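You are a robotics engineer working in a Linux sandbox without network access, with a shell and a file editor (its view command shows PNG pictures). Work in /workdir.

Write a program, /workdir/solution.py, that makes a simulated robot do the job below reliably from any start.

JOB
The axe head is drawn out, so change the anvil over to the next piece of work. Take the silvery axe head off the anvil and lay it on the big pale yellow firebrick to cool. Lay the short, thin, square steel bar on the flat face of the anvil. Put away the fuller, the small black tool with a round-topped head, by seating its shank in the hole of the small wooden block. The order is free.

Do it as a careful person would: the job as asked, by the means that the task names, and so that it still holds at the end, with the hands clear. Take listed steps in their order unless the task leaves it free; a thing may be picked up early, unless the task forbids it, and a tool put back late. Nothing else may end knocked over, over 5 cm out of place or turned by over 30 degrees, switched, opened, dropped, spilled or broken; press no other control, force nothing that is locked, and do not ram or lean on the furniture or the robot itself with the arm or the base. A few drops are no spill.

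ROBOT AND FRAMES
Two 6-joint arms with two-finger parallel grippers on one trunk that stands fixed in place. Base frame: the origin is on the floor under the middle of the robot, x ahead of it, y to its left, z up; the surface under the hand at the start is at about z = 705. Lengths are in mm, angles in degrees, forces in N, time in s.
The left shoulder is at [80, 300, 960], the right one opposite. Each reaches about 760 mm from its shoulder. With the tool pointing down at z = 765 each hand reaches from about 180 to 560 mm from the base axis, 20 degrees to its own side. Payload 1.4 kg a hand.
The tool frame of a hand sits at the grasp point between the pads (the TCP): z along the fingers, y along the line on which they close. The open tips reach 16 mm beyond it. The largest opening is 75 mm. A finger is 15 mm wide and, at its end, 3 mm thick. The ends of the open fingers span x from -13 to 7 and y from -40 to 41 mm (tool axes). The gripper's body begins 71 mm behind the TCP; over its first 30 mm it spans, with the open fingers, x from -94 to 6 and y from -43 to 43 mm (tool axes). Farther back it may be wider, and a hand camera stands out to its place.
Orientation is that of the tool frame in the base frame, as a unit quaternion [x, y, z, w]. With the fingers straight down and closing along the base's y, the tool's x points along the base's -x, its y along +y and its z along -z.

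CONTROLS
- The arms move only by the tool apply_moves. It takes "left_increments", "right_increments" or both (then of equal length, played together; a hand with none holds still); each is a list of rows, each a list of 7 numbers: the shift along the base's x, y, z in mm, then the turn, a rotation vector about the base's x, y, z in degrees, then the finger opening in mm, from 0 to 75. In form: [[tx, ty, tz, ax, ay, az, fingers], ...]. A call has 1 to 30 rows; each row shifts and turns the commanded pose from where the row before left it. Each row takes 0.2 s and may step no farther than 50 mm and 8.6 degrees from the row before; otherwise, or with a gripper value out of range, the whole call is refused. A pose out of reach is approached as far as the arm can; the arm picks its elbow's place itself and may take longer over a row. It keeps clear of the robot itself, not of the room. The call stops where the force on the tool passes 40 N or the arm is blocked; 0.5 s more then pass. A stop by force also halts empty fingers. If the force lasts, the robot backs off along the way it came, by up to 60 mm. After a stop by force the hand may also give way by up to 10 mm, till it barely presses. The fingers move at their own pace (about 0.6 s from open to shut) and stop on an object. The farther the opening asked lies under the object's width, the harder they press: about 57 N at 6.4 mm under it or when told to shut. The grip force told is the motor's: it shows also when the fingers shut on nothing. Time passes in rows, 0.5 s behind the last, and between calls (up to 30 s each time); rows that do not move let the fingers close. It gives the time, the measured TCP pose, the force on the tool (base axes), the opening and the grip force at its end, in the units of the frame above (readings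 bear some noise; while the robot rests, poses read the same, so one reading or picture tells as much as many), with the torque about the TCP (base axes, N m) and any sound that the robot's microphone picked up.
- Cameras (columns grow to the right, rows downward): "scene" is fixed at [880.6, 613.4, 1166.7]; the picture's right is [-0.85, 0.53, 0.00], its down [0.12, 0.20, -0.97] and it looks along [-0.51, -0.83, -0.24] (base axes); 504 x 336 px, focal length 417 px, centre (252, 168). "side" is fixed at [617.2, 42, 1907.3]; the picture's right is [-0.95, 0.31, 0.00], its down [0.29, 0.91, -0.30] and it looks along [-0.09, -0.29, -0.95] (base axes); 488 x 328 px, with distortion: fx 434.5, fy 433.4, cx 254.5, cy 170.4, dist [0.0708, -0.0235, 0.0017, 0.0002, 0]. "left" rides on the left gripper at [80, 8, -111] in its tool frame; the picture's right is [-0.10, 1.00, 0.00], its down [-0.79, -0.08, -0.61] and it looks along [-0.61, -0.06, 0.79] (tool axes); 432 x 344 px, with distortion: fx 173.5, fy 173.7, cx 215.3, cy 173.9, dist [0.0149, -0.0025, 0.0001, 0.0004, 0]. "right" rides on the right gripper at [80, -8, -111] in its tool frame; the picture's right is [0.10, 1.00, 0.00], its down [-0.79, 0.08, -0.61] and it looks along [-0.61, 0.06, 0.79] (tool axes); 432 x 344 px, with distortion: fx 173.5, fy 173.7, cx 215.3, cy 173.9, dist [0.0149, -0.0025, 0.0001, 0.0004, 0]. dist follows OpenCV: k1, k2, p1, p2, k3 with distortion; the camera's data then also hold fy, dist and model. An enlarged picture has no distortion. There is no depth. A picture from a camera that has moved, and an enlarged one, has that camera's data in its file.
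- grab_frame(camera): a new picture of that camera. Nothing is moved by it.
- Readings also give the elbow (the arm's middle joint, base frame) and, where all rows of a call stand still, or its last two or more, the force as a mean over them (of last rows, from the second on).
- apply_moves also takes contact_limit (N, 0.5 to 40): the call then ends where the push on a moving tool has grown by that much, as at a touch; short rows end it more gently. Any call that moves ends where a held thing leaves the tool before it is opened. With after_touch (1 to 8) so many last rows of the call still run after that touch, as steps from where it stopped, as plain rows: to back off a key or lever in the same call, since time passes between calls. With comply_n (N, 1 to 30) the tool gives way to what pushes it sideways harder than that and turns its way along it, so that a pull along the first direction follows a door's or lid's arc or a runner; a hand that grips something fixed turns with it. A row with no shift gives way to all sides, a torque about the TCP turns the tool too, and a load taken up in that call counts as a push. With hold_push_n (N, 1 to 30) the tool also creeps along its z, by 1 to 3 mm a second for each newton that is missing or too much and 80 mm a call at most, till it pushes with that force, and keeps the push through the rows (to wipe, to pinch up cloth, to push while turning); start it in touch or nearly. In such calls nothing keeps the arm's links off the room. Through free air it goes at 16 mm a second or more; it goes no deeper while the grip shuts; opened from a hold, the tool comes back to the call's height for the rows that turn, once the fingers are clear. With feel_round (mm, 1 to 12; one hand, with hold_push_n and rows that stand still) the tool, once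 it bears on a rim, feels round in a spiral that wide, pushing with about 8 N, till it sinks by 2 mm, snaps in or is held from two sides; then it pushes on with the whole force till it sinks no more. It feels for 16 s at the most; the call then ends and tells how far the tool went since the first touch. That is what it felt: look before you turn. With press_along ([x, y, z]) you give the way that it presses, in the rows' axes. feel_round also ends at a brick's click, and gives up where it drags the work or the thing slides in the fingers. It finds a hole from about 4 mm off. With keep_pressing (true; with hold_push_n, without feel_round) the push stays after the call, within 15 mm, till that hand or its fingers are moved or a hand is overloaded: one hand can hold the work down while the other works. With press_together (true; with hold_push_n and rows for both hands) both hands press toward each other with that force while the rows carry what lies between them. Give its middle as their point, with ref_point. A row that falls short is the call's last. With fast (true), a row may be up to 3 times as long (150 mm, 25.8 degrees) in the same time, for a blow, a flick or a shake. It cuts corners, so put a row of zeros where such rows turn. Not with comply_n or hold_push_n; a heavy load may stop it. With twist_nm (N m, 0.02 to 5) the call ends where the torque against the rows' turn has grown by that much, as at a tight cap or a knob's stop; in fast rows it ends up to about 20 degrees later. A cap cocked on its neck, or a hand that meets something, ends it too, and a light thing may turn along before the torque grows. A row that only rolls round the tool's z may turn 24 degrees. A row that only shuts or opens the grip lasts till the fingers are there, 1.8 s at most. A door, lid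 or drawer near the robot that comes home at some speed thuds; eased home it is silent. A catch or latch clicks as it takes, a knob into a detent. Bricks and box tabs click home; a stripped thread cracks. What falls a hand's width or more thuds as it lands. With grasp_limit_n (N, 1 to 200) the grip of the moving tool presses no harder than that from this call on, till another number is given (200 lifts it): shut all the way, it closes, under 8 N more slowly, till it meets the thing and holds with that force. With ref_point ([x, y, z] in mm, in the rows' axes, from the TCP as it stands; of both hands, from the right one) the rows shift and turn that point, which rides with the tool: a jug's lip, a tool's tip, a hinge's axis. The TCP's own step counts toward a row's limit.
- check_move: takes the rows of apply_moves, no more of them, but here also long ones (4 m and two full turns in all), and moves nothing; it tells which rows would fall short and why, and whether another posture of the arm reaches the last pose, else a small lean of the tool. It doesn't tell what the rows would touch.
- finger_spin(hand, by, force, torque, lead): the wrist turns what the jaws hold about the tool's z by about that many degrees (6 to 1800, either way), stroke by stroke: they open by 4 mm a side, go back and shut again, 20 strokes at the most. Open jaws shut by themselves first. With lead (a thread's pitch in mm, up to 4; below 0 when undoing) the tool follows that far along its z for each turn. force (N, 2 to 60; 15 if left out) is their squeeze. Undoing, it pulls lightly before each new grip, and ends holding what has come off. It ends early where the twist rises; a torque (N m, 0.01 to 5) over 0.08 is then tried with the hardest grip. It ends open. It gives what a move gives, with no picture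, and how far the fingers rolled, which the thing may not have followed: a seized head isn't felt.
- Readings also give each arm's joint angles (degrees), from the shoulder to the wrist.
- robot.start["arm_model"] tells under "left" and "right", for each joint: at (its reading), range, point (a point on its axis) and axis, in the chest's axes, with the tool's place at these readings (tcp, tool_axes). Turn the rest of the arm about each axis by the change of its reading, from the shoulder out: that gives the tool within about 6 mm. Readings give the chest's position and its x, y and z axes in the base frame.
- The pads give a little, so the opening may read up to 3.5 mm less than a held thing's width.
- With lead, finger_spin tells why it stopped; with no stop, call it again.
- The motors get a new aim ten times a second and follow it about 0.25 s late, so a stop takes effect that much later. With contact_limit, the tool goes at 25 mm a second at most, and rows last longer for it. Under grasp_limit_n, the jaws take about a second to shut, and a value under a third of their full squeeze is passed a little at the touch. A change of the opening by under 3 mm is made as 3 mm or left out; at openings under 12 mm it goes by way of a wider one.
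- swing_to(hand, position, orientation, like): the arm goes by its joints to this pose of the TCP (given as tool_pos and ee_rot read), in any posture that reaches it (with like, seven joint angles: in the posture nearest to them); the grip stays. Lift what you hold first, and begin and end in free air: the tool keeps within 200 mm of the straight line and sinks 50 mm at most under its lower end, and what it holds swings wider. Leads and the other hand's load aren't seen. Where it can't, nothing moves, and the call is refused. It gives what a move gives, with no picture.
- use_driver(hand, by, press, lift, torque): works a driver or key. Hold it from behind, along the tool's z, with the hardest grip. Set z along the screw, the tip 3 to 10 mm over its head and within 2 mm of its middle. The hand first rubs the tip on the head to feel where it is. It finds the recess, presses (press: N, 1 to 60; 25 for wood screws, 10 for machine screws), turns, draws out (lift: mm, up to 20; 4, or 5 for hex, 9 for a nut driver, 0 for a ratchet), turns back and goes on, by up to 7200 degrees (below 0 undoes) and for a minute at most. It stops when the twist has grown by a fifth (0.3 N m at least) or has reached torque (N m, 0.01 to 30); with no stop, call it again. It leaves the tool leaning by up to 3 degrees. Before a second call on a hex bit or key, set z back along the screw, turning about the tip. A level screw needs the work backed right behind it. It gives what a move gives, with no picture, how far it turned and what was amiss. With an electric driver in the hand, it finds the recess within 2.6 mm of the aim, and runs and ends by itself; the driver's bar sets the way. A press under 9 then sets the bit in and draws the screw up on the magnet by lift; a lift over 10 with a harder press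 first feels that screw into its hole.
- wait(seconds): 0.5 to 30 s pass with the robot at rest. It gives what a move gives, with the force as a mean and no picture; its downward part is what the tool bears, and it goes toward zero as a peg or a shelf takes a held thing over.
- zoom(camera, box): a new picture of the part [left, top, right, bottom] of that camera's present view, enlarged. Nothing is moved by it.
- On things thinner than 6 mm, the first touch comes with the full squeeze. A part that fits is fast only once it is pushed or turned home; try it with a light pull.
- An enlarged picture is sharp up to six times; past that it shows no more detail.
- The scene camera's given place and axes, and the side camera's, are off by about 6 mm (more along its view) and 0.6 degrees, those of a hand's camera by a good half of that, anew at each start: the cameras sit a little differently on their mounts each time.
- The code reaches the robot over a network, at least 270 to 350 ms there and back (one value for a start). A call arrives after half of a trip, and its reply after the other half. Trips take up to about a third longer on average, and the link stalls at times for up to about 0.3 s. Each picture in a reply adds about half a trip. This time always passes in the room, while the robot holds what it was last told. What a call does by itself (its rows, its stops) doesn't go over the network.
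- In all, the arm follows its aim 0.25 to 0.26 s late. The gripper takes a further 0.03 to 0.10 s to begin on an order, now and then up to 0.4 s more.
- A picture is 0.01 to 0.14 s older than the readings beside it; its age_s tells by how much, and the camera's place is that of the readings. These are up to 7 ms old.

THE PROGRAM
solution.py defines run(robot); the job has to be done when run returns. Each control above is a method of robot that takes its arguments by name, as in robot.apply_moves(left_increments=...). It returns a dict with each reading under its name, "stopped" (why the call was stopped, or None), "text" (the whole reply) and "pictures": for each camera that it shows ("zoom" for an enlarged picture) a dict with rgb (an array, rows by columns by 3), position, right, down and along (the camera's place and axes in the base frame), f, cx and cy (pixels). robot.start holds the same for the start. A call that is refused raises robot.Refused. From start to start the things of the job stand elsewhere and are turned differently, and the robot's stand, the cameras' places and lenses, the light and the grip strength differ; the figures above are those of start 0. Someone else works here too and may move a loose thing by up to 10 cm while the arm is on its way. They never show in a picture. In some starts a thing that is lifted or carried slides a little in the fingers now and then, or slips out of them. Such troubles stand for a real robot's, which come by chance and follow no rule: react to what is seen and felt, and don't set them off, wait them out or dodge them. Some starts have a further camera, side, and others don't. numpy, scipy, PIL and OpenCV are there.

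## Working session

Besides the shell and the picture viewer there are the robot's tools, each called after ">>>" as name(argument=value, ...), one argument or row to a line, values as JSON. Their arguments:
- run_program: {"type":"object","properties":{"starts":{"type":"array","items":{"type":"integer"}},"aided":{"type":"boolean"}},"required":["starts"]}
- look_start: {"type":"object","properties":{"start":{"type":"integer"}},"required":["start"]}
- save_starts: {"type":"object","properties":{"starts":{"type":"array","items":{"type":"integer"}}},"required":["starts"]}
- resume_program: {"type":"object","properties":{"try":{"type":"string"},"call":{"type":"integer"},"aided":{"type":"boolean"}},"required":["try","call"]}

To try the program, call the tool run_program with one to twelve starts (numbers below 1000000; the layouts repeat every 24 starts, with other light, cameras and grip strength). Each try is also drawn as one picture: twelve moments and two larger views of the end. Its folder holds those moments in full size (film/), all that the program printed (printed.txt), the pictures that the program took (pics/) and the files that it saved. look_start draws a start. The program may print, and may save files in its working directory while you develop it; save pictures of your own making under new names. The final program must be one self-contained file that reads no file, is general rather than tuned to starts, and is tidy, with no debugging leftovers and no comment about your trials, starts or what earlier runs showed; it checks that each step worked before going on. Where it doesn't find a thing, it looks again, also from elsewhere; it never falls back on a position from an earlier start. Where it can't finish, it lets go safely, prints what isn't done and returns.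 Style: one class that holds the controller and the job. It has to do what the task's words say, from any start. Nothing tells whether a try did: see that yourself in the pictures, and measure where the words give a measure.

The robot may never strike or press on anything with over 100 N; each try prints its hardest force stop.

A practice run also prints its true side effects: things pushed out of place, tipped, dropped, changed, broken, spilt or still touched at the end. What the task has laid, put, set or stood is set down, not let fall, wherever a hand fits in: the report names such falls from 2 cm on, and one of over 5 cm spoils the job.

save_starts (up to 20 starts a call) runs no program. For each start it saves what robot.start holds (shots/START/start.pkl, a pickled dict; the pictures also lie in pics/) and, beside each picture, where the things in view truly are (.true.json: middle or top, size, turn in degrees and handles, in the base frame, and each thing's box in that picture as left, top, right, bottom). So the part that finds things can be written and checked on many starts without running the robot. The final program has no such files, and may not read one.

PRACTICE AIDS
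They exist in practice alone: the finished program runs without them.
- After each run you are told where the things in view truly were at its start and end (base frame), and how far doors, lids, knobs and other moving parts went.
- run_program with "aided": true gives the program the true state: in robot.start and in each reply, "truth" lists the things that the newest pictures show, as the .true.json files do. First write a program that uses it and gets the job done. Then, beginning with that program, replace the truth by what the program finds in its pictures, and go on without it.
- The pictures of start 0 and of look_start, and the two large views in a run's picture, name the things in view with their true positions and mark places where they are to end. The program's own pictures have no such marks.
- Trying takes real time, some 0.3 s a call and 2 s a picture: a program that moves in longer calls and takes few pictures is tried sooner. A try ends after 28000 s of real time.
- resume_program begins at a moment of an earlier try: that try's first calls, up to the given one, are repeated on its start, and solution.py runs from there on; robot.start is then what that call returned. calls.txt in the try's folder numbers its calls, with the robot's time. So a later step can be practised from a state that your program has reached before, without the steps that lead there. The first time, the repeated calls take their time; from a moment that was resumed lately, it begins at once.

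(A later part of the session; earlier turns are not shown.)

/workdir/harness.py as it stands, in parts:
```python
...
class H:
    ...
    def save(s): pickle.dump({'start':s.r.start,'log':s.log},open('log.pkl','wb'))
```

View /workdir/runs/038_start91/film.png

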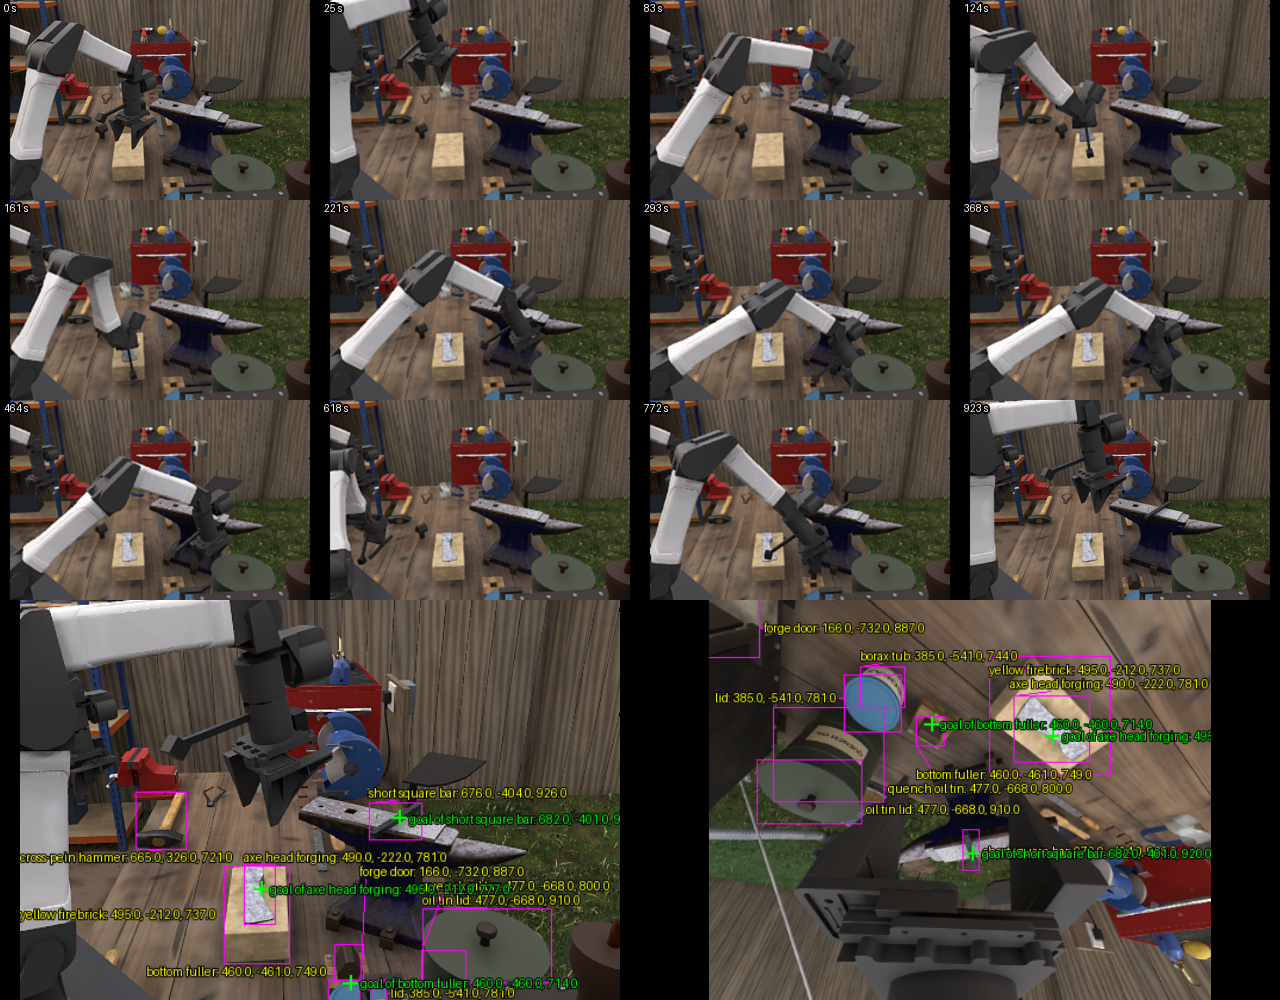

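>>> run_program(
  starts=[101,102,103,104,105,106,107,108,109,110,111,112],
)

```text
start 101: the program ran to its end; ended at 687 s after 187 calls; force stops 0; side effects: none; picture: runs/039_start101/film.png
truly, at the start (base frame, mm): axe head forging middle [748.0, -370.0, 926.0], turned -169.0 degrees; yellow firebrick middle [530.0, -177.0, 737.0], turned -135.0 degrees; short square bar middle [615.0, -488.0, 711.0], turned -45.0 degrees; anvil face top [717.0, -366.0, 920.0], turned -79.0 degrees; bottom fuller middle [573.0, 49.0, 740.0], turned -90.0 degrees; hole in the wooden block top [495.0, -424.0, 714.0], turned -135.0 degrees; lid middle [421.0, -506.0, 781.0], turned -135.0 degrees; borax tub middle [421.0, -506.0, 744.0], turned -135.0 degrees; cross-pein hammer middle [700.0, 361.0, 721.0], turned -135.0 degrees; ball-pein hammer middle [189.0, -150.0, 717.0], turned -135.0 degrees; oil tin lid middle [513.0, -633.0, 910.0], turned -135.0 degrees; quench oil tin middle [513.0, -633.0, 800.0], turned -135.0 degrees; forge door middle [202.0, -696.0, 887.0], turned to 0.0 degrees (shut 0.0, open 100.0)
truly, at the end (base frame, mm): axe head forging middle [517.0, -192.0, 781.0], turned -135.0 degrees; yellow firebrick middle [530.0, -177.0, 737.0], turned -135.0 degrees; short square bar middle [712.0, -371.0, 926.0], turned 0.0 degrees; anvil face top [717.0, -366.0, 920.0], turned -79.0 degrees; bottom fuller middle [496.0, -425.0, 749.0], turned -134.0 degrees; hole in the wooden block top [495.0, -424.0, 714.0], turned -135.0 degrees; cross-pein hammer middle [700.0, 361.0, 721.0], turned -135.0 degrees; lid middle [421.0, -506.0, 781.0], turned -135.0 degrees; oil tin lid middle [513.0, -633.0, 910.0], turned -135.0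 degrees; borax tub middle [421.0, -506.0, 744.0], turned -135.0 degrees; forge door middle [202.0, -696.0, 887.0], turned to 0.0 degrees (shut 0.0, open 100.0); quench oil tin middle [513.0, -633.0, 800.0], turned -135.0 degrees; ball-pein hammer middle [189.0, -150.0, 717.0], turned -135.0 degrees
truly, parts that move: forge door turns from 0 (shut) to 100 (open) degrees: 0 at the start, 0 to 0 on the way, 0 at the end; calliper leg turns from 0 (shut) to 60 (open) degrees: 0 at the start, 0 to 0 on the way, 0 at the end

start 102: the program ran to its end; ended at 547 s after 143 calls; force stops 0; side effects: none; picture: runs/039_start102/film.png
truly, at the start (base frame, mm): axe head forging middle [712.0, -335.0, 926.0], turned -169.0 degrees; yellow firebrick middle [495.0, -141.0, 737.0], turned -135.0 degrees; short square bar middle [580.0, -453.0, 711.0], turned -45.0 degrees; anvil face top [682.0, -331.0, 920.0], turned -79.0 degrees; bottom fuller middle [537.0, 85.0, 740.0], turned -90.0 degrees; hole in the wooden block top [460.0, -389.0, 714.0], turned -135.0 degrees; lid middle [385.0, -470.0, 781.0], turned -135.0 degrees; borax tub middle [385.0, -470.0, 744.0], turned -135.0 degrees; cross-pein hammer middle [665.0, 396.0, 721.0], turned -135.0 degrees; oil tin lid middle [477.0, -598.0, 910.0], turned -135.0 degrees; quench oil tin middle [477.0, -598.0, 800.0], turned -135.0 degrees; ball-pein hammer middle [154.0, -115.0, 717.0], turned -135.0 degrees; forge door middle [166.0, -661.0, 887.0], turned to 0.0 degrees (shut 0.0, open 100.0)
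truly, at the end (base frame, mm): axe head forging middle [482.0, -163.0, 781.0], turned -133.0 degrees; yellow firebrick middle [495.0, -141.0, 737.0], turned -135.0 degrees; short square bar middle [674.0, -336.0, 926.0], turned 1.0 degrees; anvil face top [682.0, -331.0, 920.0], turned -79.0 degrees; bottom fuller middle [460.0, -390.0, 749.0], turned -135.0 degrees; hole in the wooden block top [460.0, -389.0, 714.0], turned -135.0 degrees; cross-pein hammer middle [665.0, 396.0, 721.0], turned -135.0 degrees; lid middle [385.0, -470.0, 781.0], turned -135.0 degrees; oil tin lid middle [477.0, -598.0, 910.0], turned -135.0 degrees; borax tub middle [385.0, -470.0, 744.0], turned -135.0 degrees; quench oil tin middle [477.0, -598.0, 800.0], turned -135.0 degrees; forge door middle [166.0, -661.0, 887.0], turned to 0.0 degrees (shut 0.0, open 100.0)
truly, parts that move: forge door turns from 0 (shut) to 100 (open) degrees: 0 at the start, 0 to 0 on the way, 0 at the end; calliper leg turns from 0 (shut) to 60 (open) degrees: 0 at the start, 0 to 0 on the way, 0 at the end

start 103: the program ran to its end; ended at 539 s after 143 calls; force stops 0; side effects: none; picture: runs/039_start103/film.png
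truly, at the start (base frame, mm): axe head forging middle [712.0, -406.0, 926.0], turned -169.0 degrees; yellow firebrick middle [495.0, -212.0, 737.0], turned -135.0 degrees; short square bar middle [580.0, -523.0, 711.0], turned -45.0 degrees; anvil face top [682.0, -401.0, 920.0], turned -79.0 degrees; bottom fuller middle [537.0, 14.0, 740.0], turned -90.0 degrees; hole in the wooden block top [460.0, -460.0, 714.0], turned -135.0 degrees; cross-pein hammer middle [665.0, 326.0, 721.0], turned -135.0 degrees; lid middle [385.0, -541.0, 781.0], turned -135.0 degrees; borax tub middle [385.0, -541.0, 744.0], turned -135.0 degrees; ball-pein hammer middle [154.0, -186.0, 717.0], turned -135.0 degrees; oil tin lid middle [477.0, -668.0, 910.0], turned -135.0 degrees; quench oil tin middle [477.0, -668.0, 800.0], turned -135.0 degrees
truly, at the end (base frame, mm): axe head forging middle [481.0, -232.0, 781.0], turned -131.0 degrees; yellow firebrick middle [495.0, -212.0, 737.0], turned -135.0 degrees; short square bar middle [680.0, -406.0, 926.0], turned -7.0 degrees; anvil face top [682.0, -401.0, 920.0], turned -79.0 degrees; bottom fuller middle [461.0, -460.0, 749.0], turned 135.0 degrees; hole in the wooden block top [460.0, -460.0, 714.0], turned -135.0 degrees; cross-pein hammer middle [665.0, 326.0, 721.0], turned -135.0 degrees; lid middle [385.0, -541.0, 781.0], turned -135.0 degrees; oil tin lid middle [477.0, -668.0, 910.0], turned -135.0 degrees; borax tub middle [385.0, -541.0, 744.0], turned -135.0 degrees; quench oil tin middle [477.0, -668.0, 800.0], turned -135.0 degrees; forge door middle [166.0, -732.0, 887.0], turned to 0.0 degrees (shut 0.0, open 100.0)
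truly, parts that move: forge door turns from 0 (shut) to 100 (open) degrees: 0 at the start, 0 to 0 on the way, 0 at the end

start 104: the program ran to its end; ended at 1294 s after 325 calls; force stops 0; side effects: none; picture: runs/039_start104/film.png
truly, at the start (base frame, mm): axe head forging middle [712.0, -335.0, 926.0], turned -169.0 degrees; yellow firebrick middle [495.0, -141.0, 737.0], turned -135.0 degrees; short square bar middle [580.0, -453.0, 711.0], turned -45.0 degrees; anvil face top [682.0, -331.0, 920.0], turned -79.0 degrees; bottom fuller middle [537.0, 85.0, 740.0], turned -90.0 degrees; hole in the wooden block top [460.0, -389.0, 714.0], turned -135.0 degrees; lid middle [385.0, -470.0, 781.0], turned -135.0 degrees; borax tub middle [385.0, -470.0, 744.0], turned -135.0 degrees; cross-pein hammer middle [665.0, 396.0, 721.0], turned -135.0 degrees; oil tin lid middle [477.0, -598.0, 910.0], turned -135.0 degrees; quench oil tin middle [477.0, -598.0, 800.0], turned -135.0 degrees; ball-pein hammer middle [154.0, -115.0, 717.0], turned -135.0 degrees; forge door middle [166.0, -661.0, 887.0], turned to 0.0 degrees (shut 0.0, open 100.0)
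truly, at the end (base frame, mm): axe head forging middle [483.0, -165.0, 781.0], turned -123.0 degrees; yellow firebrick middle [495.0, -141.0, 737.0], turned -135.0 degrees; short square bar middle [674.0, -331.0, 926.0], turned 0.0 degrees; anvil face top [682.0, -331.0, 920.0], turned -79.0 degrees; bottom fuller middle [461.0, -389.0, 749.0], turned -135.0 degrees; hole in the wooden block top [460.0, -389.0, 714.0], turned -135.0 degrees; lid middle [385.0, -470.0, 781.0], turned -135.0 degrees; oil tin lid middle [477.0, -598.0, 910.0], turned -135.0 degrees; borax tub middle [385.0, -470.0, 744.0], turned -135.0 degrees; quench oil tin middle [477.0, -598.0, 800.0], turned -135.0 degrees; forge door middle [166.0, -661.0, 887.0], turned to 0.0 degrees (shut 0.0, open 100.0); cross-pein hammer middle [665.0, 396.0, 721.0], turned -135.0 degrees
truly, parts that move: forge door turns from 0 (shut) to 100 (open) degrees: 0 at the start, 0 to 0 on the way, 0 at the end; vice jaw slides from 0 (shut) to 80 (open) mm: 0 at the start, 0 to 0 on the way, 0 at the end

start 105: the program ran to its end; ended at 673 s after 179 calls; force stops 0; side effects: none; picture: runs/039_start105/film.png
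truly, at the start (base frame, mm): axe head forging middle [712.0, -335.0, 926.0], turned -169.0 degrees; yellow firebrick middle [495.0, -141.0, 737.0], turned -135.0 degrees; short square bar middle [580.0, -453.0, 711.0], turned -45.0 degrees; anvil face top [682.0, -331.0, 920.0], turned -79.0 degrees; bottom fuller middle [537.0, 85.0, 740.0], turned -90.0 degrees; hole in the wooden block top [460.0, -389.0, 714.0], turned -135.0 degrees; lid middle [385.0, -470.0, 781.0], turned -135.0 degrees; borax tub middle [385.0, -470.0, 744.0], turned -135.0 degrees; cross-pein hammer middle [665.0, 396.0, 721.0], turned -135.0 degrees; oil tin lid middle [477.0, -598.0, 910.0], turned -135.0 degrees; quench oil tin middle [477.0, -598.0, 800.0], turned -135.0 degrees; ball-pein hammer middle [154.0, -115.0, 717.0], turned -135.0 degrees; forge door middle [166.0, -661.0, 887.0], turned to 0.0 degrees (shut 0.0, open 100.0)
truly, at the end (base frame, mm): axe head forging middle [492.0, -150.0, 781.0], turned -136.0 degrees; yellow firebrick middle [495.0, -141.0, 737.0], turned -135.0 degrees; short square bar middle [680.0, -333.0, 926.0], turned -9.0 degrees; anvil face top [682.0, -331.0, 920.0], turned -79.0 degrees; bottom fuller middle [459.0, -389.0, 749.0], turned -136.0 degrees; hole in the wooden block top [460.0, -389.0, 714.0], turned -135.0 degrees; cross-pein hammer middle [665.0, 396.0, 721.0], turned -135.0 degrees; lid middle [385.0, -470.0, 781.0], turned -135.0 degrees; oil tin lid middle [477.0, -598.0, 910.0], turned -135.0 degrees; borax tub middle [385.0, -470.0, 744.0], turned -135.0 degrees; quench oil tin middle [477.0, -598.0, 800.0], turned -135.0 degrees; forge door middle [166.0, -661.0, 887.0], turned to 0.0 degrees (shut 0.0, open 100.0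)
truly, parts that move: forge door turns from 0 (shut) to 100 (open) degrees: 0 at the start, 0 to 0 on the way, 0 at the end

start 106: the program ran to its end; ended at 548 s after 142 calls; force stops 0; side effects: none; picture: runs/039_start106/film.png
truly, at the start (base frame, mm): axe head forging middle [712.0, -335.0, 926.0], turned -169.0 degrees; yellow firebrick middle [495.0, -141.0, 737.0], turned -135.0 degrees; short square bar middle [580.0, -453.0, 711.0], turned -45.0 degrees; anvil face top [682.0, -331.0, 920.0], turned -79.0 degrees; bottom fuller middle [537.0, 85.0, 740.0], turned -90.0 degrees; hole in the wooden block top [460.0, -389.0, 714.0], turned -135.0 degrees; lid middle [385.0, -470.0, 781.0], turned -135.0 degrees; borax tub middle [385.0, -470.0, 744.0], turned -135.0 degrees; cross-pein hammer middle [665.0, 396.0, 721.0], turned -135.0 degrees; oil tin lid middle [477.0, -598.0, 910.0], turned -135.0 degrees; quench oil tin middle [477.0, -598.0, 800.0], turned -135.0 degrees; ball-pein hammer middle [154.0, -115.0, 717.0], turned -135.0 degrees; forge door middle [166.0, -661.0, 887.0], turned to 0.0 degrees (shut 0.0, open 100.0)
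truly, at the end (base frame, mm): axe head forging middle [491.0, -152.0, 781.0], turned -135.0 degrees; yellow firebrick middle [495.0, -141.0, 737.0], turned -135.0 degrees; short square bar middle [667.0, -334.0, 926.0], turned -9.0 degrees; anvil face top [682.0, -331.0, 920.0], turned -79.0 degrees; bottom fuller middle [461.0, -389.0, 749.0], turned -135.0 degrees; hole in the wooden block top [460.0, -389.0, 714.0], turned -135.0 degrees; cross-pein hammer middle [665.0, 396.0, 721.0], turned -135.0 degrees; lid middle [385.0, -470.0, 781.0], turned -135.0 degrees; oil tin lid middle [477.0, -598.0, 910.0], turned -135.0 degrees; borax tub middle [385.0, -470.0, 744.0], turned -135.0 degrees; quench oil tin middle [477.0, -598.0, 800.0], turned -135.0 degrees; forge door middle [166.0, -661.0, 887.0], turned to 0.0 degrees (shut 0.0, open 100.0)
truly, parts that move: forge door turns from 0 (shut) to 100 (open) degrees: 0 at the start, 0 to 0 on the way, 0 at the end; calliper leg turns from 0 (shut) to 60 (open) degrees: 0 at the start, 0 to 0 on the way, 0 at the end

start 107: the program ran to its end; ended at 638 s after 179 calls; force stops 0; side effects: none; picture: runs/039_start107/film.png
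truly, at the start (base frame, mm): axe head forging middle [712.0, -406.0, 926.0], turned -169.0 degrees; yellow firebrick middle [495.0, -212.0, 737.0], turned -135.0 degrees; short square bar middle [580.0, -523.0, 711.0], turned -45.0 degrees; anvil face top [682.0, -401.0, 920.0], turned -79.0 degrees; bottom fuller middle [537.0, 14.0, 740.0], turned -90.0 degrees; hole in the wooden block top [460.0, -460.0, 714.0], turned -135.0 degrees; forge door middle [166.0, -732.0, 887.0], turned to 0.0 degrees (shut 0.0, open 100.0); lid middle [385.0, -541.0, 781.0], turned -135.0 degrees; cross-pein hammer middle [665.0, 326.0, 721.0], turned -135.0 degrees; borax tub middle [385.0, -541.0, 744.0], turned -135.0 degrees; ball-pein hammer middle [154.0, -186.0, 717.0], turned -135.0 degrees; oil tin lid middle [477.0, -668.0, 910.0], turned -135.0 degrees; quench oil tin middle [477.0, -668.0, 800.0], turned -135.0 degrees
truly, at the end (base frame, mm): axe head forging middle [487.0, -224.0, 781.0], turned -136.0 degrees; yellow firebrick middle [495.0, -212.0, 737.0], turned -135.0 degrees; short square bar middle [661.0, -407.0, 926.0], turned -9.0 degrees; anvil face top [682.0, -401.0, 920.0], turned -79.0 degrees; bottom fuller middle [461.0, -460.0, 749.0], turned 135.0 degrees; hole in the wooden block top [460.0, -460.0, 714.0], turned -135.0 degrees; cross-pein hammer middle [665.0, 326.0, 721.0], turned -135.0 degrees; lid middle [385.0, -541.0, 781.0], turned -135.0 degrees; oil tin lid middle [477.0, -668.0, 910.0], turned -135.0 degrees; borax tub middle [385.0, -541.0, 744.0], turned -135.0 degrees; quench oil tin middle [477.0, -668.0, 800.0], turned -135.0 degrees; forge door middle [166.0, -732.0, 887.0], turned to 0.0 degrees (shut 0.0, open 100.0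)
truly, parts that move: forge door turns from 0 (shut) to 100 (open) degrees: 0 at the start, 0 to 0 on the way, 0 at the end; calliper leg turns from 0 (shut) to 60 (open) degrees: 0 at the start, 0 to 0 on the way, 0 at the end

start 108: the program ran to its end; ended at 609 s after 177 calls; force stops 0; side effects: none; picture: runs/039_start108/film.png
truly, at the start (base frame, mm): axe head forging middle [712.0, -406.0, 926.0], turned -169.0 degrees; yellow firebrick middle [495.0, -212.0, 737.0], turned -135.0 degrees; short square bar middle [580.0, -523.0, 711.0], turned -45.0 degrees; anvil face top [682.0, -401.0, 920.0], turned -79.0 degrees; bottom fuller middle [537.0, 14.0, 740.0], turned -90.0 degrees; hole in the wooden block top [460.0, -460.0, 714.0], turned -135.0 degrees; forge door middle [166.0, -732.0, 887.0], turned to 0.0 degrees (shut 0.0, open 100.0); lid middle [385.0, -541.0, 781.0], turned -135.0 degrees; cross-pein hammer middle [665.0, 326.0, 721.0], turned -135.0 degrees; borax tub middle [385.0, -541.0, 744.0], turned -135.0 degrees; beeswax tin middle [-99.0, -495.0, 716.0], turned -135.0 degrees; ball-pein hammer middle [154.0, -186.0, 717.0], turned -135.0 degrees; oil tin lid middle [477.0, -668.0, 910.0], turned -135.0 degrees; quench oil tin middle [477.0, -668.0, 800.0], turned -135.0 degrees; wax brush middle [-172.0, -557.0, 711.0], turned -50.0 degrees
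truly, at the end (base frame, mm): axe head forging middle [482.0, -230.0, 781.0], turned -133.0 degrees; yellow firebrick middle [495.0, -212.0, 737.0], turned -135.0 degrees; short square bar middle [670.0, -407.0, 926.0], turned -9.0 degrees; anvil face top [682.0, -401.0, 920.0], turned -79.0 degrees; bottom fuller middle [461.0, -459.0, 749.0], turned -134.0 degrees; hole in the wooden block top [460.0, -460.0, 714.0], turned -135.0 degrees; cross-pein hammer middle [665.0, 326.0, 721.0], turned -135.0 degrees; lid middle [385.0, -541.0, 781.0], turned -135.0 degrees; oil tin lid middle [477.0, -668.0, 910.0], turned -135.0 degrees; borax tub middle [385.0, -541.0, 744.0], turned -135.0 degrees; quench oil tin middle [477.0, -668.0, 800.0], turned -135.0 degrees; forge door middle [166.0, -732.0, 887.0], turned to 0.0 degrees (shut 0.0, open 100.0); ball-pein hammer middle [154.0, -186.0, 717.0], turned -135.0 degrees
truly, parts that move: forge door turns from 0 (shut) to 100 (open) degrees: 0 at the start, 0 to 0 on the way, 0 at the end; calliper leg turns from 0 (shut) to 60 (open) degrees: 0 at the start, 0 to 0 on the way, 0 at the end

start 109: the program ran to its end; ended at 708 s after 193 calls; force stops 0; side effects: none; picture: runs/039_start109/film.png
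truly, at the start (base frame, mm): axe head forging middle [712.0, -335.0, 926.0], turned -169.0 degrees; yellow firebrick middle [495.0, -141.0, 737.0], turned -135.0 degrees; short square bar middle [580.0, -453.0, 711.0], turned -45.0 degrees; anvil face top [682.0, -331.0, 920.0], turned -79.0 degrees; bottom fuller middle [537.0, 85.0, 740.0], turned -90.0 degrees; hole in the wooden block top [460.0, -389.0, 714.0], turned -135.0 degrees; lid middle [385.0, -470.0, 781.0], turned -135.0 degrees; borax tub middle [385.0, -470.0, 744.0], turned -135.0 degrees; cross-pein hammer middle [665.0, 396.0, 721.0], turned -135.0 degrees; oil tin lid middle [477.0, -598.0, 910.0], turned -135.0 degrees; quench oil tin middle [477.0, -598.0, 800.0], turned -135.0 degrees; ball-pein hammer middle [154.0, -115.0, 717.0], turned -135.0 degrees; forge door middle [166.0, -661.0, 887.0], turned to 0.0 degrees (shut 0.0, open 100.0)
truly, at the end (base frame, mm): axe head forging middle [490.0, -152.0, 781.0], turned -136.0 degrees; yellow firebrick middle [495.0, -141.0, 737.0], turned -135.0 degrees; short square bar middle [671.0, -339.0, 926.0], turned 0.0 degrees; anvil face top [682.0, -331.0, 920.0], turned -79.0 degrees; bottom fuller middle [461.0, -389.0, 749.0], turned 45.0 degrees; hole in the wooden block top [460.0, -389.0, 714.0], turned -135.0 degrees; cross-pein hammer middle [665.0, 396.0, 721.0], turned -135.0 degrees; lid middle [385.0, -470.0, 781.0], turned -135.0 degrees; oil tin lid middle [477.0, -598.0, 910.0], turned -135.0 degrees; borax tub middle [385.0, -470.0, 744.0], turned -135.0 degrees; quench oil tin middle [477.0, -598.0, 800.0], turned -135.0 degrees; forge door middle [166.0, -661.0, 887.0], turned to 0.0 degrees (shut 0.0, open 100.0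)
truly, parts that move: forge door turns from 0 (shut) to 100 (open) degrees: 0 at the start, 0 to 0 on the way, 0 at the end; calliper leg turns from 0 (shut) to 60 (open) degrees: 0 at the start, 0 to 0 on the way, 0 at the end

start 110: the program ran to its end; ended at 649 s after 176 calls; force stops 0; side effects: none; picture: runs/039_start110/film.png
truly, at the start (base frame, mm): axe head forging middle [748.0, -370.0, 926.0], turned -169.0 degrees; yellow firebrick middle [530.0, -177.0, 737.0], turned -135.0 degrees; short square bar middle [615.0, -488.0, 711.0], turned -45.0 degrees; anvil face top [717.0, -366.0, 920.0], turned -79.0 degrees; bottom fuller middle [573.0, 49.0, 740.0], turned -90.0 degrees; hole in the wooden block top [495.0, -424.0, 714.0], turned -135.0 degrees; lid middle [421.0, -506.0, 781.0], turned -135.0 degrees; borax tub middle [421.0, -506.0, 744.0], turned -135.0 degrees; cross-pein hammer middle [700.0, 361.0, 721.0], turned -135.0 degrees; ball-pein hammer middle [189.0, -150.0, 717.0], turned -135.0 degrees; oil tin lid middle [513.0, -633.0, 910.0], turned -135.0 degrees; quench oil tin middle [513.0, -633.0, 800.0], turned -135.0 degrees; forge door middle [202.0, -696.0, 887.0], turned to 0.0 degrees (shut 0.0, open 100.0)
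truly, at the end (base frame, mm): axe head forging middle [517.0, -195.0, 781.0], turned -134.0 degrees; yellow firebrick middle [530.0, -177.0, 737.0], turned -135.0 degrees; short square bar middle [716.0, -369.0, 926.0], turned 1.0 degrees; anvil face top [717.0, -366.0, 920.0], turned -79.0 degrees; bottom fuller middle [496.0, -424.0, 749.0], turned -135.0 degrees; hole in the wooden block top [495.0, -424.0, 714.0], turned -135.0 degrees; cross-pein hammer middle [700.0, 361.0, 721.0], turned -135.0 degrees; lid middle [421.0, -506.0, 781.0], turned -135.0 degrees; oil tin lid middle [513.0, -633.0, 910.0], turned -135.0 degrees; borax tub middle [421.0, -506.0, 744.0], turned -135.0 degrees; forge door middle [202.0, -696.0, 887.0], turned to 0.0 degrees (shut 0.0, open 100.0); quench oil tin middle [513.0, -633.0, 800.0], turned -135.0 degrees; ball-pein hammer middle [189.0, -150.0, 717.0], turned -135.0 degrees
truly, parts that move: forge door turns from 0 (shut) to 100 (open) degrees: 0 at the start, 0 to 0 on the way, 0 at the end; calliper leg turns from 0 (shut) to 60 (open) degrees: 0 at the start, 0 to 0 on the way, 0 at the end

start 111: the program ran to its end; ended at 548 s after 142 calls; force stops 0; side effects: none; picture: runs/039_start111/film.png
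truly, at the start (base frame, mm): axe head forging middle [712.0, -335.0, 926.0], turned -169.0 degrees; yellow firebrick middle [495.0, -141.0, 737.0], turned -135.0 degrees; short square bar middle [580.0, -453.0, 711.0], turned -45.0 degrees; anvil face top [682.0, -331.0, 920.0], turned -79.0 degrees; bottom fuller middle [537.0, 85.0, 740.0], turned -90.0 degrees; hole in the wooden block top [460.0, -389.0, 714.0], turned -135.0 degrees; lid middle [385.0, -470.0, 781.0], turned -135.0 degrees; borax tub middle [385.0, -470.0, 744.0], turned -135.0 degrees; cross-pein hammer middle [665.0, 396.0, 721.0], turned -135.0 degrees; oil tin lid middle [477.0, -598.0, 910.0], turned -135.0 degrees; quench oil tin middle [477.0, -598.0, 800.0], turned -135.0 degrees; ball-pein hammer middle [154.0, -115.0, 717.0], turned -135.0 degrees; forge door middle [166.0, -661.0, 887.0], turned to 0.0 degrees (shut 0.0, open 100.0)
truly, at the end (base frame, mm): axe head forging middle [481.0, -159.0, 781.0], turned -134.0 degrees; yellow firebrick middle [495.0, -141.0, 737.0], turned -135.0 degrees; short square bar middle [687.0, -336.0, 926.0], turned -8.0 degrees; anvil face top [682.0, -331.0, 920.0], turned -79.0 degrees; bottom fuller middle [460.0, -390.0, 749.0], turned -134.0 degrees; cross-pein hammer middle [665.0, 396.0, 721.0], turned -135.0 degrees; lid middle [385.0, -470.0, 781.0], turned -135.0 degrees; oil tin lid middle [477.0, -598.0, 910.0], turned -135.0 degrees; borax tub middle [385.0, -470.0, 744.0], turned -135.0 degrees; quench oil tin middle [477.0, -598.0, 800.0], turned -135.0 degrees; forge door middle [166.0, -661.0, 887.0], turned to 0.0 degrees (shut 0.0, open 100.0)
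truly, parts that move: forge door turns from 0 (shut) to 100 (open) degrees: 0 at the start, 0 to 0 on the way, 0 at the end; calliper leg turns from 0 (shut) to 60 (open) degrees: 0 at the start, 0 to 0 on the way, 0 at the end

start 112: the program ran to its end; ended at 556 s after 163 calls; force stops 0; side effects: none; picture: runs/039_start112/film.png
truly, at the start (base frame, mm): axe head forging middle [712.0, -335.0, 926.0], turned -169.0 degrees; yellow firebrick middle [495.0, -141.0, 737.0], turned -135.0 degrees; short square bar middle [580.0, -453.0, 711.0], turned -45.0 degrees; anvil face top [682.0, -331.0, 920.0], turned -79.0 degrees; bottom fuller middle [537.0, 85.0, 740.0], turned -90.0 degrees; hole in the wooden block top [460.0, -389.0, 714.0], turned -135.0 degrees; lid middle [385.0, -470.0, 781.0], turned -135.0 degrees; borax tub middle [385.0, -470.0, 744.0], turned -135.0 degrees; cross-pein hammer middle [665.0, 396.0, 721.0], turned -135.0 degrees; oil tin lid middle [477.0, -598.0, 910.0], turned -135.0 degrees; quench oil tin middle [477.0, -598.0, 800.0], turned -135.0 degrees; ball-pein hammer middle [154.0, -115.0, 717.0], turned -135.0 degrees; forge door middle [166.0, -661.0, 887.0], turned to 0.0 degrees (shut 0.0, open 100.0)
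truly, at the end (base frame, mm): axe head forging middle [483.0, -155.0, 781.0], turned -135.0 degrees; yellow firebrick middle [495.0, -141.0, 737.0], turned -135.0 degrees; short square bar middle [676.0, -334.0, 926.0], turned 0.0 degrees; anvil face top [682.0, -331.0, 920.0], turned -79.0 degrees; bottom fuller middle [459.0, -388.0, 749.0], turned -134.0 degrees; hole in the wooden block top [460.0, -389.0, 714.0], turned -135.0 degrees; cross-pein hammer middle [665.0, 396.0, 721.0], turned -135.0 degrees; lid middle [385.0, -470.0, 781.0], turned -135.0 degrees; oil tin lid middle [477.0, -598.0, 910.0], turned -135.0 degrees; borax tub middle [385.0, -470.0, 744.0], turned -135.0 degrees; quench oil tin middle [477.0, -598.0, 800.0], turned -135.0 degrees; forge door middle [166.0, -661.0, 887.0], turned to 0.0 degrees (shut 0.0, open 100.0)
truly, parts that move: forge door turns from 0 (shut) to 100 (open) degrees: 0 at the start, 0 to 0 on the way, 0 at the end
```

```bash
cd /workdir; for d in runs/039_start*; do echo "$d printed $(wc -c < $d/printed.txt) same $(cmp -s $d/solution.py solution.py && echo yes || echo no)"; done; ls runs/039_start104/film; ls runs/039_start104/pics | wc -l; ls runs/039_start104/pics | head -8; grep -v -e apply_moves -e grab_frame -e zoom -e check_move runs/038_start91/calls.txt runs/038_start98/calls.txt runs/039_start104/calls.txt | head -30; cmp solution.py final_v3.py && echo same_as_v3
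```

```text
runs/039_start101 printed 0 same yes
runs/039_start102 printed 0 same yes
runs/039_start103 printed 0 same yes
runs/039_start104 printed 0 same yes
runs/039_start105 printed 0 same yes
runs/039_start106 printed 0 same yes
runs/039_start107 printed 0 same yes
runs/039_start108 printed 0 same yes
runs/039_start109 printed 0 same yes
runs/039_start110 printed 0 same yes
runs/039_start111 printed 0 same yes
runs/039_start112 printed 0 same yes
00_0s.png
01_25s.png
02_97s.png
03_134s.png
04_193s.png
05_240s.png
06_345s.png
07_462s.png
08_600s.png
09_789s.png
10_1104s.png
11_1294s.png
198
000_left.json
000_left.png
000_right.json
000_right.png
000_scene.json
000_scene.png
000_side.json
000_side.png
runs/038_start91/calls.txt:26 98.9 s wait
runs/038_start91/calls.txt:165 601.3 s wait
runs/038_start98/calls.txt:165 608.8 s wait
runs/039_start104/calls.txt:103 362.1 s wait
runs/039_start104/calls.txt:154 602.2 s wait
same_as_v3
```

View /workdir/runs/039_start104/film.png

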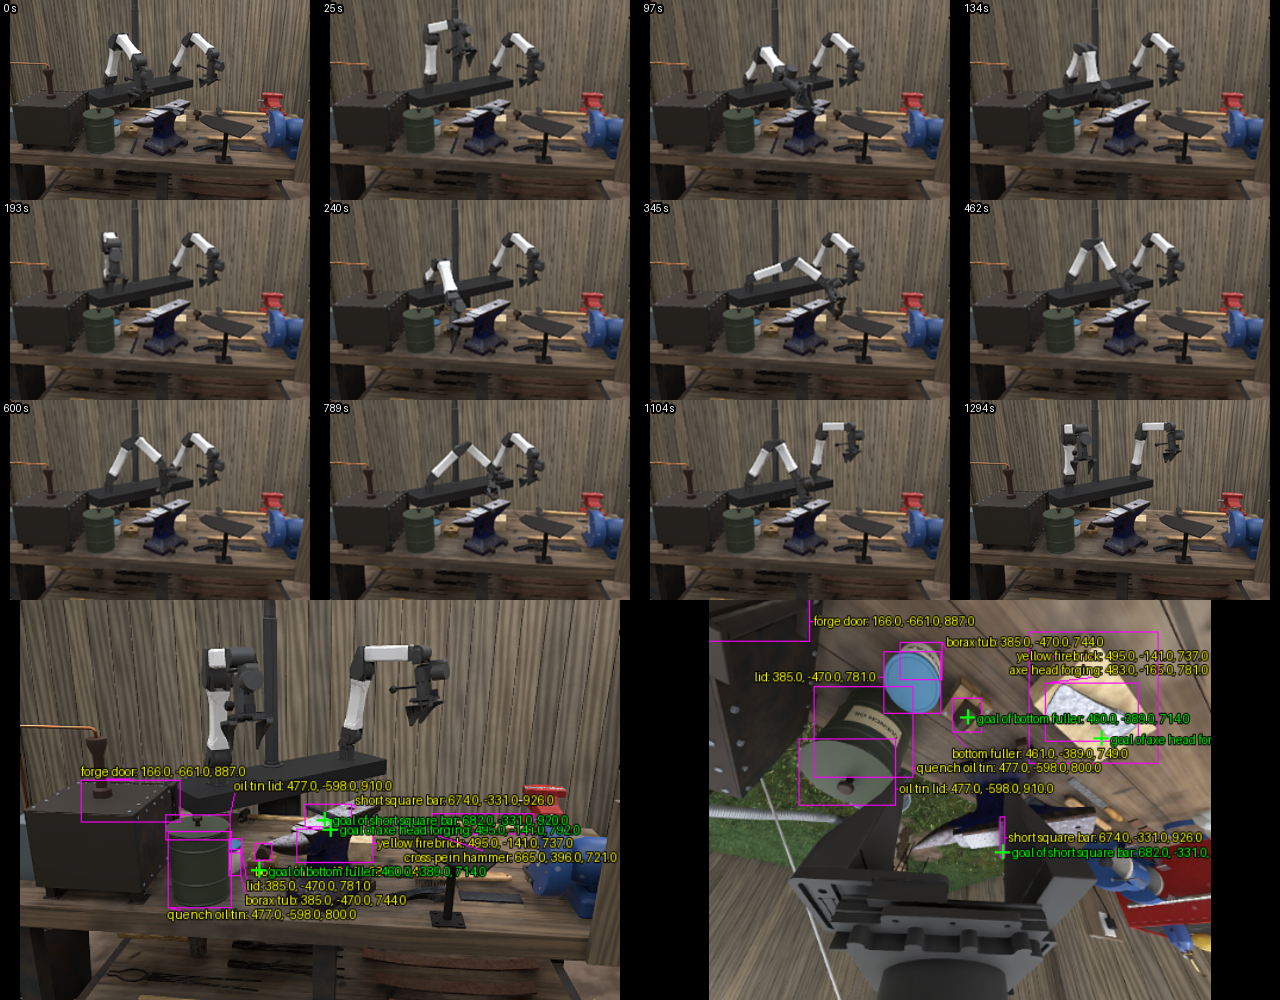

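View /workdir/runs/038_start98/film.png

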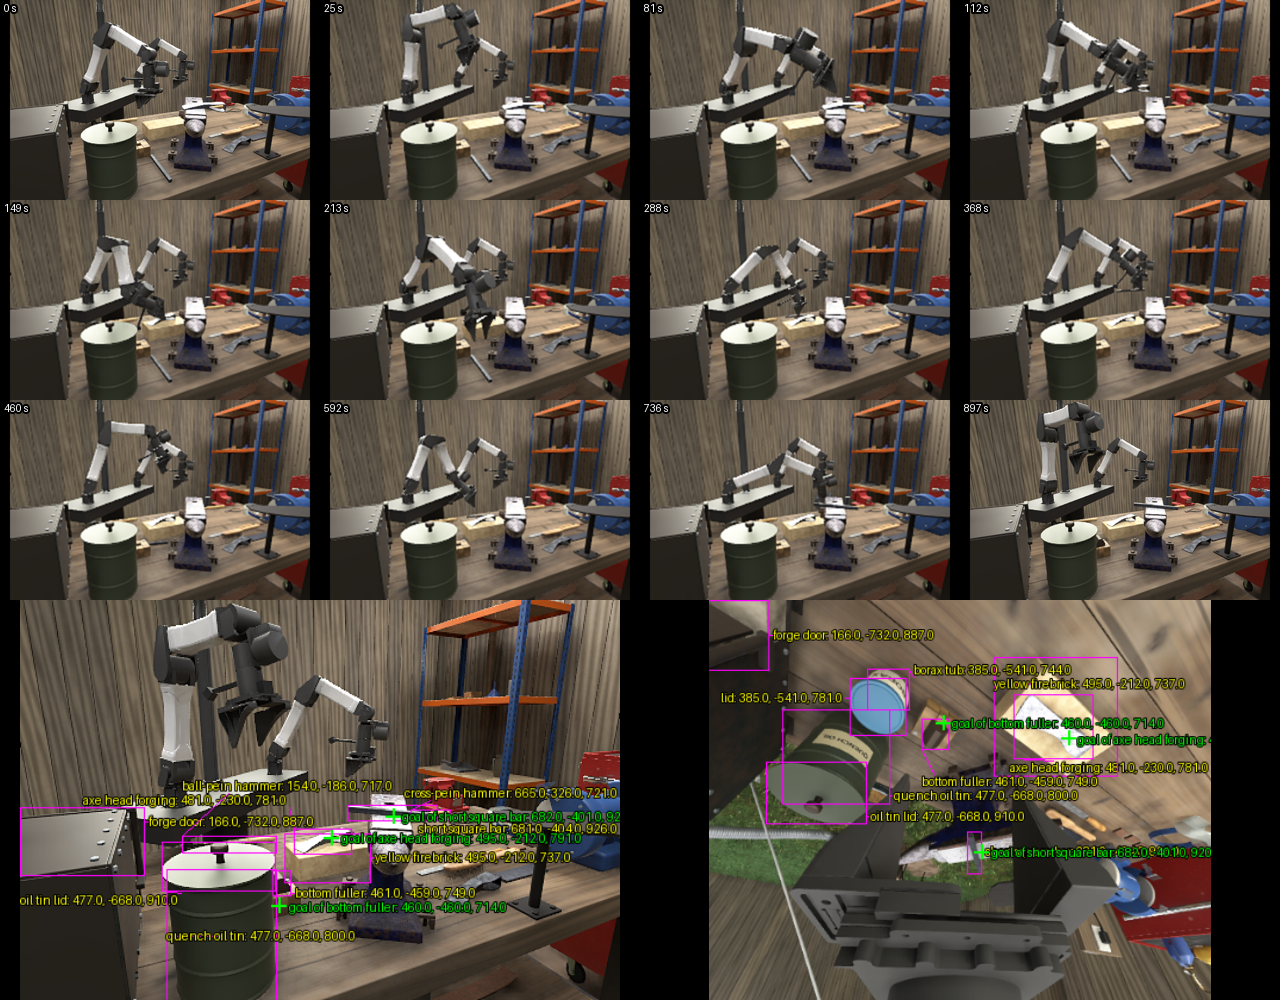

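```bash
cd /workdir; grep -n -B8 -A8 'robot.wait\|\.wait(' solution.py; for d in runs/038_start* runs/039_start*; do echo "$d: $(grep wait $d/calls.txt | tr '\n' ';')"; done
```

```text
893-        if at_body:
894-            self.robot.apply_moves(**{arm.name + "_increments": [[8, 0, 8, 0, 0, 0, arm.opening]] * 3})
895-        elif (np.clip(arm.q, *arm.limits.T) != arm.q).any():  # no row moves a joint that was pushed past its end
896-            inside = np.clip(arm.q, *(arm.limits + [6, -6]).T)
897-            tool = forward(arm, inside)[0]
898-            with suppress(self.robot.Refused):
899-                self.robot.swing_to(hand=arm.name, position=tool[:3, 3].tolist(), like=np.insert(inside, 2, 0).tolist(),
900-                                    orientation=Rotation.from_matrix(tool[:3, :3]).as_quat().tolist())
901:        self.note(self.robot.wait(seconds=1))
902-        arm.load *= arm.gap >= EMPTY
903-        arm.aim, arm.adrift = commands_for(arm, self.joints(arm), arm.load), True
904-
905-    def follow(self, arm, knots, pace, shake=False, load=None):
906-        """Move through joint angles at about a pace (mm a row), easing in and out.
907-
908-        The commands make up for the load, which may change on the way.  A small shake that dies
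909-        away at the end frees the joints from their friction.
--
1021-                wide = view_from(arm.picture, self.camera(arm, arm.mount))
1022-                size = np.array(wide.rgb.shape[1::-1])
1023-                half = size / 2 * np.clip(width * wide.f / max(placed(inverse(wide.pose), at)[2], 50) / size[1], 1 / 6, 1)
1024-                middle = np.clip(project(wide, at), half, size - half)
1025-                reply = self.robot.zoom(camera=arm.name, box=[int(v) for v in (*(middle - half), *(middle + half))])
1026-            picture, = reply["pictures"].values()
1027-            if np.linalg.norm(placed(arm.read, arm.mount[:3, 3]) - picture["position"]) < 1.5:
1028-                break
1029:            self.note(self.robot.wait(seconds=0.6))
1030-        mount = inverse(arm.read) @ reported_camera(picture)
1031-        view = view_from(picture, self.camera(arm, mount))
1032-        view.clear = view.past_hand = clear_of(view, hand_solids(arm.gap), self.tool(arm))
1033-        if arm.thing:
1034-            view.clear = view.clear * clear_of(view, arm.thing.shape.body, self.carried(arm))
1035-        view.bench, view.q, view.mount, view.load = arm.bench, arm.q, mount, arm.load
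1036-        return view
1037-
runs/038_start88: 
runs/038_start89: 70 249.9 s wait;
runs/038_start90: 
runs/038_start91: 26 98.9 s wait;165 601.3 s wait;
runs/038_start92: 17 65.7 s wait;21 71.2 s wait;23 73.2 s wait;25 75.3 s wait;27 77.4 s wait;31 96.3 s wait;33 98.3 s wait;35 100.3 s wait;37 102.4 s wait;46 126.6 s wait;48 128.6 s wait;50 130.7 s wait;52 132.8 s wait;56 147.6 s wait;58 149.8 s wait;60 151.9 s wait;62 153.9 s wait;64 156.0 s wait;106 301.9 s wait;108 303.9 s wait;110 305.9 s wait;112 308.0 s wait;207 681.3 s wait;209 683.5 s wait;211 685.6 s wait;
runs/038_start93: 30 103.3 s wait;32 105.2 s wait;
runs/038_start94: 
runs/038_start95: 
runs/038_start96: 17 63.6 s wait;19 65.7 s wait;21 67.8 s wait;23 69.9 s wait;29 93.3 s wait;31 95.2 s wait;33 97.3 s wait;35 99.3 s wait;40 113.2 s wait;42 115.2 s wait;44 117.3 s wait;50 128.9 s wait;52 130.9 s wait;54 132.8 s wait;56 134.8 s wait;87 250.6 s wait;89 252.6 s wait;91 254.7 s wait;93 256.7 s wait;98 271.8 s wait;100 273.9 s wait;102 276.0 s wait;104 278.1 s wait;111 294.9 s wait;117 313.1 s wait;119 315.1 s wait;121 317.1 s wait;123 319.1 s wait;136 368.3 s wait;138 370.4 s wait;140 372.5 s wait;142 374.5 s wait;155 424.7 s wait;157 426.8 s wait;159 428.8 s wait;182 507.3 s wait;184 509.3 s wait;208 602.2 s wait;212 608.0 s wait;
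runs/038_start97: 101 356.7 s wait;103 358.6 s wait;
runs/038_start98: 165 608.8 s wait;
runs/038_start99: 26 98.3 s wait;36 131.1 s wait;132 452.0 s wait;
runs/039_start101: 26 98.4 s wait;28 100.4 s wait;30 102.4 s wait;
runs/039_start102: 
runs/039_start103: 
runs/039_start104: 103 362.1 s wait;154 602.2 s wait;
runs/039_start105: 
runs/039_start106: 
runs/039_start107: 17 64.8 s wait;19 66.9 s wait;21 69.0 s wait;29 97.4 s wait;31 99.5 s wait;33 101.5 s wait;35 103.6 s wait;44 127.9 s wait;
runs/039_start108: 22 83.4 s wait;24 85.3 s wait;26 87.2 s wait;36 111.3 s wait;38 113.2 s wait;82 261.6 s wait;108 337.7 s wait;
runs/039_start109: 102 366.7 s wait;104 368.7 s wait;107 375.7 s wait;
runs/039_start110: 26 96.8 s wait;28 98.7 s wait;30 100.7 s wait;
runs/039_start111: 
runs/039_start112: 17 62.4 s wait;19 64.3 s wait;21 66.3 s wait;23 68.2 s wait;29 89.8 s wait;31 91.8 s wait;33 93.7 s wait;39 108.5 s wait;41 110.5 s wait;43 112.4 s wait;45 114.3 s wait;129 404.7 s wait;
```

```bash
cd /workdir; sed -n '/def run(self)/,$p' solution.py; grep -n 'fallen' solution.py
```

```text
    def run(self):
        """Go through the three things until a round finds nothing more to handle."""
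        undone = work = [self.axe, self.bar, self.fuller]
        try:
            for _ in range(3 if self.find_stands() else 0):
                self.checked = True
                undone = [thing for thing in work if not self.shift(thing)]
                if self.checked:
                    break
        except self.robot.Refused as refusal:
            print("The robot refused a call:", refusal)
        for arm in self.arms:
            self.empty(arm)
            if not arm.parked:
                self.park(arm)
        for thing in undone:
            print(f"Not done: {thing.shape.task}.")


def run(robot):
    AnvilChange(robot).run()
850:        self.things = {name: Record(name=name, shape=shape, frame=None, touched=False, fallen=False, misses=[])
1349:            arm.thing.frame, arm.thing.fallen = self.below(arm), True
1357:            arm.thing.frame, arm.thing.fallen = self.carried(arm), False
1443:        """Bring a thing to its place; tells whether it is seen there.  One that has fallen there is set down afresh."""
1450:            if self.in_place(thing) and not thing.fallen:
```

```bash
cd /workdir; cat > mm.py <<'EOF'
import sys,glob,os
from PIL import Image, ImageDraw
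d,a,b,out=sys.argv[1],int(sys.argv[2]),int(sys.argv[3]),sys.argv[4]
fs=[f for f in sorted(glob.glob(f'runs/{d}/pics/*.png')) if a<=int(os.path.basename(f).split('_')[0])<=b]
print(len(fs))
W,H,n=200,160,9
im=Image.new('RGB',(W*n,H*((len(fs)+n-1)//n)))
for i,f in enumerate(fs):
    p=Image.open(f).convert('RGB').resize((W,H)); ImageDraw.Draw(p).text((2,2),os.path.basename(f)[:-4],fill=(255,255,0)); im.paste(p,(i%n*W,i//n*H))
im.save(out)
EOF
ls runs/039_start104/pics/*.png | tail -3; python mm.py 039_start104 20 400 pics/m104.png; python mm.py 038_start98 20 400 pics/m98.png; python mm.py 038_start91 20 400 pics/m91.png
```

```text
runs/039_start104/pics/368_zoom.png
runs/039_start104/pics/370_zoom.png
runs/039_start104/pics/372_zoom.png
88
65
62
```

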